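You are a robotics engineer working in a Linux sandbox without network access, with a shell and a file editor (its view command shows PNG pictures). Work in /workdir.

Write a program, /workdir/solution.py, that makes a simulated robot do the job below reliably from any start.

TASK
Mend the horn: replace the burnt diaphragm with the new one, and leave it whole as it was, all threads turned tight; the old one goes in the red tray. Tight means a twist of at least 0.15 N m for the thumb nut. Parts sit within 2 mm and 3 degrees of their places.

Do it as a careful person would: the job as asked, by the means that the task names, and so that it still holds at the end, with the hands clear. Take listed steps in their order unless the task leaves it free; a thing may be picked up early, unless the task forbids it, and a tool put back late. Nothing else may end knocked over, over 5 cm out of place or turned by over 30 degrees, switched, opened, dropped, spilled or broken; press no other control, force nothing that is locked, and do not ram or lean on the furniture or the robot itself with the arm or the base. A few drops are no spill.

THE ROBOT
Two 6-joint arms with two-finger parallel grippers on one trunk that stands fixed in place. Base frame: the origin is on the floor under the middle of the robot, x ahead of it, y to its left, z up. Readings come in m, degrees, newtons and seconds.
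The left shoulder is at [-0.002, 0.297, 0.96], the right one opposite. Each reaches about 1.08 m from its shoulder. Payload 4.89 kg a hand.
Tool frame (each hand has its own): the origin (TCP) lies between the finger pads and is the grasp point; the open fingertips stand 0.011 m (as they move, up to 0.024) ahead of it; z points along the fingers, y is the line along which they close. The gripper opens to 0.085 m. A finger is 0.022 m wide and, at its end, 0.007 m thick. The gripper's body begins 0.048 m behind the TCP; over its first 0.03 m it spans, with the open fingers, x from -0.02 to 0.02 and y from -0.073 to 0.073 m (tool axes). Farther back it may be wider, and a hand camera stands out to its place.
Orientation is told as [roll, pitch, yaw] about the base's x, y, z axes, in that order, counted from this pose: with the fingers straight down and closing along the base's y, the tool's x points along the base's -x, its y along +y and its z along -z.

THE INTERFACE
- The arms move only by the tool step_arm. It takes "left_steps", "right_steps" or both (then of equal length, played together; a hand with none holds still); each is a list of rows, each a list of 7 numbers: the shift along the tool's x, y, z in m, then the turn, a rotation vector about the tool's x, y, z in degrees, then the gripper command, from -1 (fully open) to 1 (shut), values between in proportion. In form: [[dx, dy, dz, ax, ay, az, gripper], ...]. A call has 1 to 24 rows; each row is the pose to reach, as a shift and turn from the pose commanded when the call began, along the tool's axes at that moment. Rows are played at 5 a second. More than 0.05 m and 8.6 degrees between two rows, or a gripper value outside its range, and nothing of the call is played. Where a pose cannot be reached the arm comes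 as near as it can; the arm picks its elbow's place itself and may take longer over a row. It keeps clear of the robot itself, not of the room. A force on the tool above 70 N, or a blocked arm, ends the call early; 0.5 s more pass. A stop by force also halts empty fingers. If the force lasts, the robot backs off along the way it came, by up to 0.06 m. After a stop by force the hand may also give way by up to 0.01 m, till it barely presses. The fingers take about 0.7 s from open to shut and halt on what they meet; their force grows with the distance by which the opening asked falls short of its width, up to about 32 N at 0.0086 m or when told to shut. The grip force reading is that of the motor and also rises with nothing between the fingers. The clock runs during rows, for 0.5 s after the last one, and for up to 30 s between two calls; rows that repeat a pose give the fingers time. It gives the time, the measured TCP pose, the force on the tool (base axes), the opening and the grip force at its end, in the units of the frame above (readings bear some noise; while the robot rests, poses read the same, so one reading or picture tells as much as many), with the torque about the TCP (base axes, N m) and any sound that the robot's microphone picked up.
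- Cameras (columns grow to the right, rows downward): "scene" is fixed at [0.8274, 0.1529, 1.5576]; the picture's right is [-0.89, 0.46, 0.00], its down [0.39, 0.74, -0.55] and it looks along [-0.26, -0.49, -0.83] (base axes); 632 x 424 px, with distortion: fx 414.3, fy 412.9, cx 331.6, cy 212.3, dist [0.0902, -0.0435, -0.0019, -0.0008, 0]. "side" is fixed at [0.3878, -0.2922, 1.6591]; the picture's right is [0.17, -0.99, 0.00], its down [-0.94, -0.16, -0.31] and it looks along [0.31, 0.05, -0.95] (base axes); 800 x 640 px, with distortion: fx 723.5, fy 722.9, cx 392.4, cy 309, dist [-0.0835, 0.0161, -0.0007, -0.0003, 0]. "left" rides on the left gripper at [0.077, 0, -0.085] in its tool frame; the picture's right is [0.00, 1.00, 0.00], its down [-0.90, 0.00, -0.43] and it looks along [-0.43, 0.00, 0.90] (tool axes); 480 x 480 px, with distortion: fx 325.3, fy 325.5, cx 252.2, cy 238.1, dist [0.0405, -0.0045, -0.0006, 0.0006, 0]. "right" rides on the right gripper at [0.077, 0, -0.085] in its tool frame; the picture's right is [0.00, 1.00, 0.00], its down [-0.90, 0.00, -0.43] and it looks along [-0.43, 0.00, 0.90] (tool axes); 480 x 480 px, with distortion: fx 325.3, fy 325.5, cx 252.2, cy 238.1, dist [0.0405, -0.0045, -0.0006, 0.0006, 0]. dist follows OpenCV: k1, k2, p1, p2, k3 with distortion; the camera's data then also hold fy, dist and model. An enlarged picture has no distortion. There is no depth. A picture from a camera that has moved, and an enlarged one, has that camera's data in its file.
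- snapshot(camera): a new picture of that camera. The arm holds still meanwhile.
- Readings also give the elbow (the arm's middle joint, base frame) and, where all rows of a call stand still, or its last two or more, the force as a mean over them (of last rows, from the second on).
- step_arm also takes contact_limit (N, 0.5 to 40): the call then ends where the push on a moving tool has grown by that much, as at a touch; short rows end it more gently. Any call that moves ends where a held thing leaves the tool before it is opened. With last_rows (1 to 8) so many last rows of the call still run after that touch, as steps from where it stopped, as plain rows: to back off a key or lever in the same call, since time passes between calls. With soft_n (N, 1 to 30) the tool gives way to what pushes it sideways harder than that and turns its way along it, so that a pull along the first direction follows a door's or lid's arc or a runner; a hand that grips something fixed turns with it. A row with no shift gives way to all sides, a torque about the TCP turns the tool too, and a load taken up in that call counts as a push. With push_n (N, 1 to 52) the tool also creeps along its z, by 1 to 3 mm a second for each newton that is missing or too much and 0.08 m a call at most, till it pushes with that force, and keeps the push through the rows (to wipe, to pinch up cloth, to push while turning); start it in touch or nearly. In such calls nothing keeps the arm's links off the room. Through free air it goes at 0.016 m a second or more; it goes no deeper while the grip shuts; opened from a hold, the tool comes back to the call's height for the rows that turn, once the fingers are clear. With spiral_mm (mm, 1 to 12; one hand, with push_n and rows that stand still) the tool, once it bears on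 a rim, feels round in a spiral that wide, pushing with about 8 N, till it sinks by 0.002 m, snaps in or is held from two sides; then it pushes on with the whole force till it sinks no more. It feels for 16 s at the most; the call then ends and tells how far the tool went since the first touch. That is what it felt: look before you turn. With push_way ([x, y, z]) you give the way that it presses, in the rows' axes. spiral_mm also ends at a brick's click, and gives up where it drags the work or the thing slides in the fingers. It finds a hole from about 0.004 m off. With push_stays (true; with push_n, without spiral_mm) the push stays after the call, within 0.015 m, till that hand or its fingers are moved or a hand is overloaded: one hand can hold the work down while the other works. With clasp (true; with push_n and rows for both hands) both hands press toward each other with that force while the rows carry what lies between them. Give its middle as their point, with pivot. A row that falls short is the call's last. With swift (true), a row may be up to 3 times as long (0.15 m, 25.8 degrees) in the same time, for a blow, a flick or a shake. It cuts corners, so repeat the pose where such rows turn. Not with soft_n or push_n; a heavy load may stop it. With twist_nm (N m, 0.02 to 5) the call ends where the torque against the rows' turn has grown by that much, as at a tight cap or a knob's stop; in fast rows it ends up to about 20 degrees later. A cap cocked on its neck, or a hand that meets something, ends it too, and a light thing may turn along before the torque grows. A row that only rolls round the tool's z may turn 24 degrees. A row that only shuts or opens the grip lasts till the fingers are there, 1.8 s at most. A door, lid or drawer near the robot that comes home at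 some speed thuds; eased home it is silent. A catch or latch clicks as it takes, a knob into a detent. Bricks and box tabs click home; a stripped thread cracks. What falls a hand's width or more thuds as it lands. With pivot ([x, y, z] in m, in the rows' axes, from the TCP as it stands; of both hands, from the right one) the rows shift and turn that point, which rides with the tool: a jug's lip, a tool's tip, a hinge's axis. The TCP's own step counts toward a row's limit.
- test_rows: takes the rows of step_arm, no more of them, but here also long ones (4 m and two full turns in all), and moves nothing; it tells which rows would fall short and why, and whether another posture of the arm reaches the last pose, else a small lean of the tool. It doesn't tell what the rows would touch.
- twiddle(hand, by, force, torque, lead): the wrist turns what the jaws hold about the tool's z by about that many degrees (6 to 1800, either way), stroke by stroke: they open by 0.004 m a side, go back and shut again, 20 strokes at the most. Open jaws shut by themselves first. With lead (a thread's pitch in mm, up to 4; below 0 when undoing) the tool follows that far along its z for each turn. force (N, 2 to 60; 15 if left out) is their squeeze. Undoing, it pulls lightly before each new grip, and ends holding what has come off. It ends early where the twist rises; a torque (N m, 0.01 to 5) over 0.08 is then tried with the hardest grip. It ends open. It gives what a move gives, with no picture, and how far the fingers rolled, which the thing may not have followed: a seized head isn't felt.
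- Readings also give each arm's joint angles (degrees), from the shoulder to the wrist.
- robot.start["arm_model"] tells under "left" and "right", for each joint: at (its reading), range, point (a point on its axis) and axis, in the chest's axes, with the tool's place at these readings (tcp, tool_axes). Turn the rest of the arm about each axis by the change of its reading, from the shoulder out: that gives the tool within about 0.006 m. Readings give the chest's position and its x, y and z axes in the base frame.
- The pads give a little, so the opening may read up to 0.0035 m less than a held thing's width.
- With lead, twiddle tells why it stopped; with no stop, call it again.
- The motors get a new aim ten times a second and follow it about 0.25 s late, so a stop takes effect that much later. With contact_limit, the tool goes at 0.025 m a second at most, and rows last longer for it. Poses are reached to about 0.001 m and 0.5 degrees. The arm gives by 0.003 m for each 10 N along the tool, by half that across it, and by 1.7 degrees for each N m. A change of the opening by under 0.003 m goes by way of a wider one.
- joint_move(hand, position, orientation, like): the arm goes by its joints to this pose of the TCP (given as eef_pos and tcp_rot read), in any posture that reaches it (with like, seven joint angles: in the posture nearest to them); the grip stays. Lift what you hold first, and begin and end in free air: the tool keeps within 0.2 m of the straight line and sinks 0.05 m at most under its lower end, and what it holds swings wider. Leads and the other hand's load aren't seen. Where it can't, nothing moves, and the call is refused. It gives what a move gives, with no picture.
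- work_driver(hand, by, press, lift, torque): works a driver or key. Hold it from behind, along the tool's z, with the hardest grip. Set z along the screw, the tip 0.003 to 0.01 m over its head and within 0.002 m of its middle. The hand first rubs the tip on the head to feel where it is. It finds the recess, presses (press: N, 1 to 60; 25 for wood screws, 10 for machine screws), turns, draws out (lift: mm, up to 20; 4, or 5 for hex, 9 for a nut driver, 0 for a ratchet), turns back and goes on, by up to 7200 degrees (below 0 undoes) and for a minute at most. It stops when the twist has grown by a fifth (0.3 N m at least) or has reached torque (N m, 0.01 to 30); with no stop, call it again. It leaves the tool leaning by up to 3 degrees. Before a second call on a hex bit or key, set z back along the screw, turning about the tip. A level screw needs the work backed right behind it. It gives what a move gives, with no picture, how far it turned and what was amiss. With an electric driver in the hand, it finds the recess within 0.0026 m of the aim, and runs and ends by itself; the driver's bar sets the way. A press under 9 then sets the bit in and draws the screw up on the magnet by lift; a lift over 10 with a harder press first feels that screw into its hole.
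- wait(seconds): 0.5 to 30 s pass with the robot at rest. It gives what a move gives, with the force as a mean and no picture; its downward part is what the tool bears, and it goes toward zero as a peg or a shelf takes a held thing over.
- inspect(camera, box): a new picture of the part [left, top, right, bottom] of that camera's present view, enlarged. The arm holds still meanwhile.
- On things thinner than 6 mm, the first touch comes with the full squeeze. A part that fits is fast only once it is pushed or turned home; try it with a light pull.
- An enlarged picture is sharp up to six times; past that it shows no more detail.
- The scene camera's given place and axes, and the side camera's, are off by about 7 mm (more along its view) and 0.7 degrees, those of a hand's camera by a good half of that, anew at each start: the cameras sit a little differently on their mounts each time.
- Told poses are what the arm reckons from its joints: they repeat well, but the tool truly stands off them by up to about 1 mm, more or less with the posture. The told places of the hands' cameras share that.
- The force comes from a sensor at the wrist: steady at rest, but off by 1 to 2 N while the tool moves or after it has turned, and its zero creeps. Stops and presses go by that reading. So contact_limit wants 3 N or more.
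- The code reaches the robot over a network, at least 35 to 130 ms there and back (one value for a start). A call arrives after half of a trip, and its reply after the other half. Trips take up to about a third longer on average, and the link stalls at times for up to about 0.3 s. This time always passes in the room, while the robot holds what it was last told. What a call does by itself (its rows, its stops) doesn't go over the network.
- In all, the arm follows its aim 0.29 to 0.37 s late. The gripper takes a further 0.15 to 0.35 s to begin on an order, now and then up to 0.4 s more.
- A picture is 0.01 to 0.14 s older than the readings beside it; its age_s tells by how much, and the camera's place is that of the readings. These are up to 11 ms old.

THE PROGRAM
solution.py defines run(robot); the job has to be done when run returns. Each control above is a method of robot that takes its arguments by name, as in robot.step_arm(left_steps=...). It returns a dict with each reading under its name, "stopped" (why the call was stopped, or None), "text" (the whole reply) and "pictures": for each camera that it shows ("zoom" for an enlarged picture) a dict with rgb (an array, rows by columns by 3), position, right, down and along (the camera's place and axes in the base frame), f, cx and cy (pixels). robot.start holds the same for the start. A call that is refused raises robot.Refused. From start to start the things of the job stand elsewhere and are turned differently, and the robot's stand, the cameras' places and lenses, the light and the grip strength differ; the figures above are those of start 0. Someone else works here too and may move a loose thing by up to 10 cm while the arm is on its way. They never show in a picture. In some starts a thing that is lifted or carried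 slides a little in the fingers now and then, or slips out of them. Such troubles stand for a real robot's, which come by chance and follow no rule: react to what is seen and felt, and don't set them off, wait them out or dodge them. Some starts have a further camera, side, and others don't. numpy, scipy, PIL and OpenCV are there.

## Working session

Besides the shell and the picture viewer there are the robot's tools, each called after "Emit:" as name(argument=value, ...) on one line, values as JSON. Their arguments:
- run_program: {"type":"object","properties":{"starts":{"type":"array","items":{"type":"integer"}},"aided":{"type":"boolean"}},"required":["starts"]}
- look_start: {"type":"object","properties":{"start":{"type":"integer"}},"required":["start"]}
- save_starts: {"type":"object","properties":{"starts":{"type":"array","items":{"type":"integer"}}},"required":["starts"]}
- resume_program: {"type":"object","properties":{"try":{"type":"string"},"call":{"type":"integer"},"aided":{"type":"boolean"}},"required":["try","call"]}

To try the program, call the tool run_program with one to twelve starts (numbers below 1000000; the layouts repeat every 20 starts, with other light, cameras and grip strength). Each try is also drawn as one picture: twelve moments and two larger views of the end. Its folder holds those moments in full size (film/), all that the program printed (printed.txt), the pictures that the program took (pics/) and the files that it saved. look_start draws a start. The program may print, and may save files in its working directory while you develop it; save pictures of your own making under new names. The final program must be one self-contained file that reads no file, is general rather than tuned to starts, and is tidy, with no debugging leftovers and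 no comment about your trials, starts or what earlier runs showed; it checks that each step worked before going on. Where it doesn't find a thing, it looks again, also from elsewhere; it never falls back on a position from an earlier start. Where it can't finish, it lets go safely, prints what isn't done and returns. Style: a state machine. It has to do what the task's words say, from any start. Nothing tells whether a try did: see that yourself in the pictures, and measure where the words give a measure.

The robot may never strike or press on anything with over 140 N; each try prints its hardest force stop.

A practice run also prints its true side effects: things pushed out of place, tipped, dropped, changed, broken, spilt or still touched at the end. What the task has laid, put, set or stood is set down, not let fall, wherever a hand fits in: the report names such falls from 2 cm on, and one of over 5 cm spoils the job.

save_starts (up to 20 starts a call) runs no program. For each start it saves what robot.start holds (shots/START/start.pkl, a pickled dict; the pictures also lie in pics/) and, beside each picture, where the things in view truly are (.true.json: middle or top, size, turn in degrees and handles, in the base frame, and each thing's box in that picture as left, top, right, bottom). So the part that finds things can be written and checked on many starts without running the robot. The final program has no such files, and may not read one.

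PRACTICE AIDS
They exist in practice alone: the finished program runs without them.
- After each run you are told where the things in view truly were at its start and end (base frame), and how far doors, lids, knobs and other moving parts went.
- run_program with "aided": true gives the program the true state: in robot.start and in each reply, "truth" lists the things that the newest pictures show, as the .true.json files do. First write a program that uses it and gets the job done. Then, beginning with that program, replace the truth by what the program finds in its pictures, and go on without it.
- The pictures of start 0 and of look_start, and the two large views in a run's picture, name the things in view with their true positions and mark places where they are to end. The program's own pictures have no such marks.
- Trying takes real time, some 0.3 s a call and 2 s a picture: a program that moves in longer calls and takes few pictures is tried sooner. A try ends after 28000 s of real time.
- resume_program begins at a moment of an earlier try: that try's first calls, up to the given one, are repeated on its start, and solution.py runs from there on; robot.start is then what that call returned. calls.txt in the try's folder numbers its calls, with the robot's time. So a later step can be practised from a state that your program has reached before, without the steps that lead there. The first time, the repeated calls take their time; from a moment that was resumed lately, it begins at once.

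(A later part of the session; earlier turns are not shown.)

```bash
            self.travel(self.arm.within_reach(grip.hand.raised(0.035)))
            self.measure_hold()
            grip = self.placing(part, [spot], for_good)
        if grip is None:
            raise Setback(f"the hand cannot lay the {part.name} down")
        note("   lay", part.name, "cost", grip.cost, grip.hand, "->", grip.hand @ part.in_hand)  # DEV
        self.travel(self.arm.within_reach(grip.hand.raised(0.035)))
        if self.arm.feel(grip.hand.raised(0.006), step=0.004) or self.touch_down(grip.hand, 0.006) > 0.005:
            self.map.occupy(spot, 0.03)
            raise Setback(f"the {part.name} met something on its way down")
        self.let_go()
        self.map.occupy(spot, part.body.radius)
        if part.pose.tilt < 30:
            self.measure(part, Pose([*part.pose.p[:2], spot[2]], turn_z(part.pose.yaw)))

    def put_down(self, part):
        """Lays the held part on a bare place of the bench."""
        outlooks = itertools.cycle(self.outlooks())
        for _ in range(6):
            spots = self.free_spots(part, 8)
            grip = self.placing(part, spots)
            if grip is None:
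                self.overlook(next(outlooks), self.SURVEY_HEIGHT)
                continue
            spot = min(spots, key=lambda point: gap(point, (grip.hand @ part.in_hand).p))
            self.stand_over(spot, (0.05 if part is self.cover else 0.02, 0, 0.18))
            self.check_hold()
            self.snapshot()
            if self.map.at(self.map.depth_in(self.map.bare), spot) > part.room - 0.012:
                return self.lay(part, spot)
        raise Setback(f"there is no room for the {part.name}")

    # ---- turning the nuts

    def grip_mounted_nut(self, nut, roll):
        """Shuts the fingers on a nut that sits on its stud, the wrist at this roll; gives the nut's height over its seat."""
        def grip(pose):
            return self.upright_grip(nut, pose, self.arm.easy_yaw(pose.p) + roll)

        self.travel(grip(self.seat_of(nut)).hand.raised(0.035), nut.width + SPREAD)
        pose = self.measure_nut(nut)
        if pose is None:
            self.mounted.discard(nut)
            nut.pose, nut.lost = self.seat_of(nut), True
            self.look_at_horn(lambda: grip(self.seat_of(nut)).hand.raised(0.06), nut.width + SPREAD)
            self.travel(grip(self.seat_of(nut)).hand.raised(0.035))
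            pose = self.measure_nut(nut)
        if pose is None:
            raise Setback(f"the {nut.name} is not on its stud")
        self.mounted.add(nut)
        nut.pose = pose
        self.close_on(nut, grip(pose))
        return pose.p[2] - self.seat_of(nut).p[2]

    def turn_nut(self, roll):
        """Rolls the wrist to this angle, following the thread; gives the torque reading there."""
        return self.arm.twist_at(roll, (roll - self.arm.roll) / 360 * THREAD_PITCH * MM)

    def check_nut(self, nut):
        if not self.still_holds():
            raise Setback(f"the {nut.name} is no longer between the fingers")

    def grip_anew(self, nut, roll):
        """Opens the fingers, rolls the wrist back and shuts them again."""
        poses = [self.arm.aim, *self.arm.revolution(roll - self.arm.roll, 0.0)]
        self.arm.send(poses + poses[-1:] * 2, [nut.width + 0.01] * len(poses) + [0.0, 0.0])
        self.check_nut(nut)

    def wring(self, nut):
        """One tightening stroke, in steps that shorten once the nut bites; gives the twist that two readings have reached.

        The wrist's cable adds a torque that changes with the roll; it is read on the way back, with open fingers.
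        """
        self.arm.grip(nut.width + 0.01)
        rolls = np.linspace(-Arm.ROLL_RANGE, Arm.ROLL_RANGE, 7)
        cable = np.polynomial.Polynomial.fit(rolls, [self.arm.twist_at(roll) for roll in rolls], 4)
        self.arm.grip(0.0)
        self.check_nut(nut)
        twists, short_steps = [0.0, 0.0], 0
        while self.arm.roll > 3 - Arm.ROLL_RANGE and twists[-2] < self.AIMED_TWIST and short_steps < 24:
            short_steps += twists[-1] > 0.1
            roll = max(self.arm.roll - (4.0 if short_steps else 22.0), -Arm.ROLL_RANGE)
            twists = sorted(twists + [self.turn_nut(roll) - cable(roll)])
        note("   twists", np.round(cable(rolls), 2), "roll", self.arm.roll, np.round(twists[2:], 2))  # DEV
        return twists[-2]

    # ---- the states

    def find_horn(self):
        centre = np.array([0.65, 0.0, self.bench])
        views = [View(picture) for picture in self.robot.start["pictures"].values()]
        places = [point for point, _ in best_hints(views, HORN_PATCHES, centre, 0.75)[:2]] + [centre + [0, y, 0] for y in (-0.3, 0.0, 0.3)]
        for place in places:
            self.choose_arm(place)
            view = self.overlook(place, self.SURVEY_HEIGHT)
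            for point, _ in rough_search(view, HORN_PATCHES, place, 0.25):
                pair = nut_pair(view, point)
                if pair is None:
                    self.stand_over(point, (-0.02, 0, 0.25))
                    pair = nut_pair(self.close_up(HORN_WHOLE, Pose(point), 30), point)
                if pair is not None:
                    self.horn = Pose(self.on_bench(pair.mean(0)), turn_z(bearing(pair[0] - pair[1])))
                    self.choose_arm(point)
                    return
        raise Setback("the horn was not found")

    def choose_arm(self, point):
        """The nearer arm is to work; the other one is drawn back."""
        arm, idle = sorted(self.arms, key=lambda candidate: candidate.distance(point))
        if arm is not self.arm:
            self.arm = arm
            rest = Pose([idle.base[0] + 0.34, idle.base[1], self.bench + 0.43], FINGERS_DOWN)
            idle.travel(rest, rest.p[2])
            arm.move(arm.at_level(arm.aim, self.bench + self.SURVEY_HEIGHT))

    def calibrate_camera(self):
        top = self.horn.p + COVER_TOP * MM * UP
        easy = self.arm.easy_yaw(top)
        views = []
        for roll, lean, distance in ((0, 18, 0.12), (-80, 0, 0.1), (-20, -12, 0.1), (40, 0, 0.16), (100, 0, 0.1)):
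            self.travel(self.arm.pose_at(top, easy + roll, (0, 0, distance), lean), Arm.FULL_OPENING)
            views.append(self.close_up(HORN_WHOLE, self.horn, 14))
        mount, pose, share = calibrate(views, self.horn)
        note("   mount", mount.round(2), pose, share, view=views[0], draw=[(HORN_WHOLE, pose)])  # DEV
        if share < self.ENOUGH_EDGES:
            raise Setback("the hand camera could not be calibrated on the horn")
        self.arm.mount, self.horn, self.bench = mount, pose, pose.p[2]

    def survey_bench(self):
        """Maps the bench and notes where the new diaphragm and the tray seem to be."""
        views = [self.overlook(place, self.SURVEY_HEIGHT + 0.04) for place in self.outlooks()]
        self.map = BenchMap(self.horn.p)
        for view in views:
            self.map.update(view)
        for point, _ in best_hints(views, TRAY_PATCHES, self.horn.p, 0.45, 0.5)[:1]:
            self.tray = next(filter(None, (tray_outline(view, point) for view in views)), Pose(point))
        hints = best_hints(views, NEW_PATCHES, self.horn.p, 0.45, 0.5)
        self.new.pose = next((Pose(point) for point, _ in hints if self.is_open_bench(point)), None)
        note("   survey", self.new.pose, self.tray, [round(h[1], 2) for h in hints])  # DEV

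    def undo_nut(self, nut):
        if nut not in self.mounted:
            return
        height = self.grip_mounted_nut(nut, -Arm.ROLL_RANGE)
        needed = max(1, int(np.ceil((THREAD_LENGTH - height / MM) / THREAD_PITCH * 180 / Arm.ROLL_RANGE)))
        for count in range(1, needed + 3):
            self.turn_nut(Arm.ROLL_RANGE)
            if count >= needed and self.lift(nut, 0.014):
                return
            self.grip_anew(nut, -Arm.ROLL_RANGE)
        raise Setback(f"the {nut.name} does not come off")

    def take_out(self, part):
        """Lifts the cover or the burnt diaphragm off the horn."""
        def grip():
            return self.upright_grip(part, self.seat_of(part), self.across_studs())

        if part not in self.mounted:
            return
        self.look_at_horn(lambda: grip().hand.raised(0.06), part.width + SPREAD)
        part.pose = self.seat_of(part)
        self.close_on(part, grip())
        if not self.lift(part, 0.024):
            raise Setback(f"the {part.name} does not come free")

    def set_aside(self, part):
        """Sees to it that a part that has been taken off lies on the bench, away from the horn."""
        if self.held is None:
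            self.locate(part)
            if gap(part.pose.p, self.horn.p) > 0.09 + part.body.radius:
                return
            self.pick(part)
        self.put_down(part)
        if part.lost:
            self.locate(part)

    def lies_in_tray(self, part):
        self.find_tray()
        if part.lost or part.pose.tilt > 30 or not self.measure(part, part.pose):
            self.locate(part)
        middle = self.tray.inverse().apply(part.pose.apply(part.body.middle))
        return np.all(np.abs(middle[:2]) < TRAY_SIZE[:2] / 2 - 0.01) and middle[2] < 0.03

    def bin_old(self, part):
        """Sees to it that the burnt diaphragm lies in the tray."""
        if self.held is None:
            if not part.lost and self.lies_in_tray(part):
                return
            self.pick(part)
        self.find_tray()
        self.lay(part, self.tray.p + TRAY_FLOOR * UP, for_good=True)
        if not self.lies_in_tray(part):
            raise Setback("the burnt diaphragm is not in the tray")

    def seat_new(self, part):
        def over_recess():
            return self.holding_at(self.seat_of(part).p, self.across_studs())

        self.fetch(part)
        self.look_at_horn(lambda: over_recess().raised(0.065).shifted(0.02 * heading(self.across_studs())))
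        self.travel(over_recess().raised(0.03))
        self.insert(part, over_recess, (PLATE_TOP - RECESS_FLOOR) * MM, 0.0006)
        self.let_go()
        if not self.measure(part, self.seat_of(part)) or gap(part.pose.p, self.horn.p) > 0.003:
            raise Setback("the new diaphragm is not in its recess")
        self.mounted.add(part)

    def seat_cover(self, part):
        def over_studs():
            poses = [self.seat_of(part) @ Pose(np.zeros(3), turn_z(angle)) @ part.in_hand.inverse() for angle in (0, 180)]
            return next(pose for pose in poses if abs(self.arm.roll_at(pose)) < Arm.ROLL_RANGE - 15)

        self.fetch(part)
        self.look_at_horn(lambda: self.arm.within_reach(over_studs().raised(0.07).shifted(-0.055 * over_studs().R[:, 0])))
        self.arm.move(over_studs().raised(0.035))
        self.insert(part, over_studs, (STUD_TOP - PLATE_TOP) * MM, 0.001)
        self.let_go()
        self.mounted.add(part)
        if not self.measure_horn(8):
            self.mounted.discard(part)
            raise Setback("the back cover is not on its studs")

    def start_nut(self, nut):
        """Sets a nut on its stud and, bearing on it lightly, gives it its first turn."""
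        def on_thread(point):
            return self.holding_at(point + THREAD_LENGTH * MM * UP, self.arm.easy_yaw(point) + Arm.ROLL_RANGE)

        if nut in self.mounted:
            return
        self.fetch(nut)
        view = self.look_at_horn(lambda: on_thread(self.seat_of(nut).p).raised(0.04))
        horn, share = fit([view], STUD.moved(STUDS[self.nuts.index(nut)], 0), self.horn, [0.6, 0.6, 0, 0, 0, 0])
        note("   stud", np.round((horn.p - self.horn.p) / MM, 2), share)  # DEV
        seat = self.seat_of(nut).p + horn.p - self.horn.p
        self.insert(nut, lambda: on_thread(seat), (STUD_TOP - COVER_TOP - THREAD_LENGTH) * MM, 0.0009)
        self.mounted.add(nut)
        self.held = None
        angle = -Arm.ROLL_RANGE - self.arm.roll
        poses = self.arm.revolution(angle, angle / 360 * THREAD_PITCH * MM, (self.arm.aim @ nut.in_hand).p)
        self.arm.play([pose.raised(-0.0008) for pose in poses])
        self.let_go()

    def tighten_nut(self, nut):
        height = self.grip_mounted_nut(nut, Arm.ROLL_RANGE)
        for count in range(int((height / MM - 0.6) / THREAD_PITCH * 180 / Arm.ROLL_RANGE)):
            if count:
                self.grip_anew(nut, Arm.ROLL_RANGE)
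            self.turn_nut(-Arm.ROLL_RANGE)
        twists = [0.0]
        while len(twists) < 5 and max(twists) < self.AIMED_TWIST and sum(twist > self.TIGHT for twist in twists) < 2:
            twists.append(self.wring(nut))
        self.let_go()
        pose = self.measure_nut(nut)
        if max(twists) < self.TIGHT:
            raise Setback(f"the {nut.name} took only {max(twists):.2f} N m")
        if pose is None or pose.p[2] - self.seat_of(nut).p[2] > 0.002:
            raise Setback(f"the {nut.name} has not come down on the cover")

    def inspect_horn(self):
        self.look_at_horn(lambda: self.arm.upright_at(self.horn.p, (0, 0, 0.19)), Arm.FULL_OPENING)

    def withdraw(self):
        """Puts down what is still held and takes the hand up out of the way."""
        self.take_stock()
        if self.held:
            self.put_down(self.held)
        if self.arm:
            self.arm.move(self.arm.at_level(self.arm.aim, self.bench + self.SURVEY_HEIGHT))


# ---------------------------------------------------------------- the state machine

# After a setback the machine goes back by so many states and on from there.
State = namedtuple("State", "goal action part back", defaults=(None, 0))
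MOST_SETBACKS = 6


def plan(job):
    first, second = job.nuts
    return [
        State("find the horn", job.find_horn),
        State("calibrate the hand camera", job.calibrate_camera, back=1),
        State("survey the bench", job.survey_bench),
        State("undo the first nut", job.undo_nut, first),
        State("set the first nut aside", job.set_aside, first),
        State("undo the second nut", job.undo_nut, second),
        State("set the second nut aside", job.set_aside, second),
        State("lift the cover", job.take_out, job.cover),
        State("set the cover aside", job.set_aside, job.cover),
        State("lift the burnt diaphragm", job.take_out, job.old),
        State("put the burnt diaphragm in the tray", job.bin_old, job.old),
        State("seat the new diaphragm", job.seat_new, job.new),
        State("seat the cover", job.seat_cover, job.cover),
        State("start the first nut", job.start_nut, first),
        State("tighten the first nut", job.tighten_nut, first, back=1),
        State("start the second nut", job.start_nut, second),
        State("tighten the second nut", job.tighten_nut, second, back=1),
        State("check the tray", job.bin_old, job.old),
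        State("look the horn over", job.inspect_horn),
    ]


def run(robot):
    job = Job(robot)
    states = plan(job)
    index, setbacks = 0, Counter()
    job, states, index = dev_resume(robot, job, states)  # DEV
    while index < len(states) and setbacks[index] < MOST_SETBACKS:
        state = states[index]
        dev_mark(job, index, state)  # DEV
        try:
            job.take_stock()
            state.action(*[state.part] if state.part else [])
            index += 1
        except (Setback, robot.Refused) as setback:
            print(f"While trying to {state.goal}: {setback}")
            dev_setback(job)  # DEV
            setbacks[index] += 1
            index -= state.back if setbacks[index] < MOST_SETBACKS else 0
    try:
        job.withdraw()
    except (Setback, robot.Refused) as setback:
        print(f"While withdrawing: {setback}")
    left = [state.goal for state in states[index:]]
    print("Not done: " + "; ".join(left) if left else "The horn is mended.")
E
sed -i 's/part_{head,vision,arm,job}/part_{head,vision,arm,bench,job}/; s/part_{head,vision,arm,job,dev}/part_{head,vision,arm,bench,job,dev}/' dev/build.sh
python3 - <<'E'
p='/workdir/dev/part_dev.py'; s=open(p).read()
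a=s.index("def _enc(v)"); b=s.index("def dev_setback")
s=s[:a]+'''def _enc(v):
    if isinstance(v, Pose): return ("P", v.p.tolist(), v.R.tolist())
    if isinstance(v, np.ndarray): return ("A", v.tolist())
    return ("V", v)
def _dec(t): return Pose(t[1], t[2]) if t[0] == "P" else np.array(t[1]) if t[0] == "A" else t[1]
def _pack(view):
    things = lambda l: [(p.p, p.R, [tuple(s) for s in solids]) for p, solids in l]
    return dict(jpg=cv2.imencode(".png", view.rgb.round().astype(np.uint8))[1], cam=(view.camera.p, view.camera.R), focal=view.focal, centre=view.centre, dist=view.dist,
                tool=view.tool and (view.tool.p, view.tool.R), opening=view.opening, blockers=things(view.blockers), lookalikes=things(view.lookalikes))
def dev_views(job, part, views, centre, reach, pose, match):
    _D["n"] += 1
    ims = []
    for view in views:
        im = view.rgb[..., ::-1].astype(np.uint8).copy()
        for u in view.project(pose.apply(part.body.points[visible_points(view, part.body, pose)])): cv2.circle(im, (int(round(u[0])), int(round(u[1]))), 1, (0, 0, 255), -1)
        ims.append(cv2.resize(im, (480, 480)))
    cv2.imwrite("loc_%03d.jpg" % _D["n"], np.hstack(ims))
    with open("loc_%03d.pkl" % _D["n"], "wb") as f:
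        pickle.dump(dict(views=[_pack(v) for v in views], part=part.name, centre=centre, reach=reach, pose=(pose.p, pose.R), match=match, bench=job.bench, horn=(job.horn.p, job.horn.R)), f)
    log("   LOCATE", part.name, "at", (centre / MM).round(), reach, "-> middle", (pose.apply(part.body.middle) / MM).round(1), "tilt %.0f dir %.0f match %.2f" % (pose.tilt, bearing(pose.R[:, 2]), match), "#%d" % _D["n"])
def dev_mark(job, index, state):
    t = job.arm.reply["t"] if job.arm else 0
    log("== %d %s t=%s calls=%d" % (index, state.goal, t, _D["calls"]), flush=True)
    _D["job"], _D["index"] = job, index
    if job.map is None: return
    d = dict(index=index, side=job.arm.side, job={k: _enc(getattr(job, k)) for k in ("bench", "horn", "tray", "grip_width")}, centre=job.map.points.mean((0, 1)).tolist(),
             layers={k: np.packbits(getattr(job.map, k)).tobytes() for k in ("bare", "seen", "ever_bare")},
             parts=[{k: _enc(getattr(p, k)) for k in ("pose", "in_hand", "lost")} for p in job.parts], mounted=[p in job.mounted for p in job.parts], held=[p is job.held for p in job.parts],
             arms=[{k: _enc(getattr(a, k)) for k in ("aim", "asked_opening", "mount", "base", "camera_in_hand")} for a in job.arms],
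             lens=[{k: _enc(v) for k, v in a.lens.items() if k != "rgb"} for a in job.arms], cams=list(job.robot.start["pictures"]), calls=_D["calls"])
    with open("state_%04d.txt" % _D["calls"], "w") as f: f.write(base64.b64encode(zlib.compress(pickle.dumps(d))).decode())
    cv2.imwrite("map_%02d.png" % index, np.dstack([job.map.bare, job.map.ever_bare, job.foreign()]).astype(np.uint8) * 255)
'''+s[b:]
a=s.index("def dev_resume"); b=s.index("_run = run")
s=s[:a]+'''def dev_load(job, d):
    for k, v in d["job"].items(): setattr(job, k, _dec(v))
    job.map = BenchMap(np.array(d["centre"])); n = job.map.bare.size
    for k, v in d["layers"].items(): setattr(job.map, k, np.unpackbits(np.frombuffer(v, np.uint8))[:n].reshape(job.map.bare.shape) > 0)
    for p, e in zip(job.parts, d["parts"]):
        for k, v in e.items(): setattr(p, k, _dec(v))
    job.mounted = {p for p, m in zip(job.parts, d["mounted"]) if m}; job.held = next((p for p, h in zip(job.parts, d["held"]) if h), None)
    for a, e in zip(job.arms, d["arms"]):
        for k, v in e.items(): setattr(a, k, _dec(v))
    job.arm = next(a for a in job.arms if a.side == d["side"]); _D["calls"] = d["calls"]
def dev_resume(robot, job, states):
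    index = 0
    if RESUME is not None:
        dev_load(job, _D["state"]); index = _D["state"]["index"]
    if "experiment" in globals():
        return experiment(job, states, index)
    return job, states, index
'''+s[b:]
s=s.replace('''job.arm.reply["text"].split("\\n")[-1][:100], job.arm.opening''','''job.arm.reply["stopped"], job.arm.pose, job.arm.opening''').replace('''        log("   REPLY",''','''        note("   REPLY",''')
open(p,'w').write(s)
E
dev/build.sh; python3 -m pyflakes solution.py 2>/dev/null | head
```

```text
1837 solution.py
```

```bash
cd /workdir; ls; ls dev; wc -l dev/part_*.py; cat dev/build.sh
```

```text
__pycache__
dev
pics
runs
shots
solution.py
start0
summ.py
build.sh
colors.py
crop.py
exp1.py
exp2.py
geo.py
lib0.py
mont.py
old1
part_arm.py
part_bench.py
part_dev.py
part_head.py
part_job.py
part_vision.py
state_tmp.txt
t1.py
t2.py
t3.py
t4.py
t5.py
t6.py
vt.py
  209 dev/part_arm.py
  138 dev/part_bench.py
  101 dev/part_dev.py
  119 dev/part_head.py
  768 dev/part_job.py
  502 dev/part_vision.py
 1837 total
#!/bin/bash
# build.sh [final | RESUME_STATE_FILE]
cd /workdir
if [ "$1" = final ]; then cat dev/part_{head,vision,arm,bench,job}.py | grep -v '# DEV$' > solution.py
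else cat dev/part_{head,vision,arm,bench,job,dev}.py > solution.py
  if [ -n "$1" ]; then echo "RESUME = '$(cat $1)'" >> solution.py; fi
fi
python3 -m py_compile solution.py && wc -l solution.py
```

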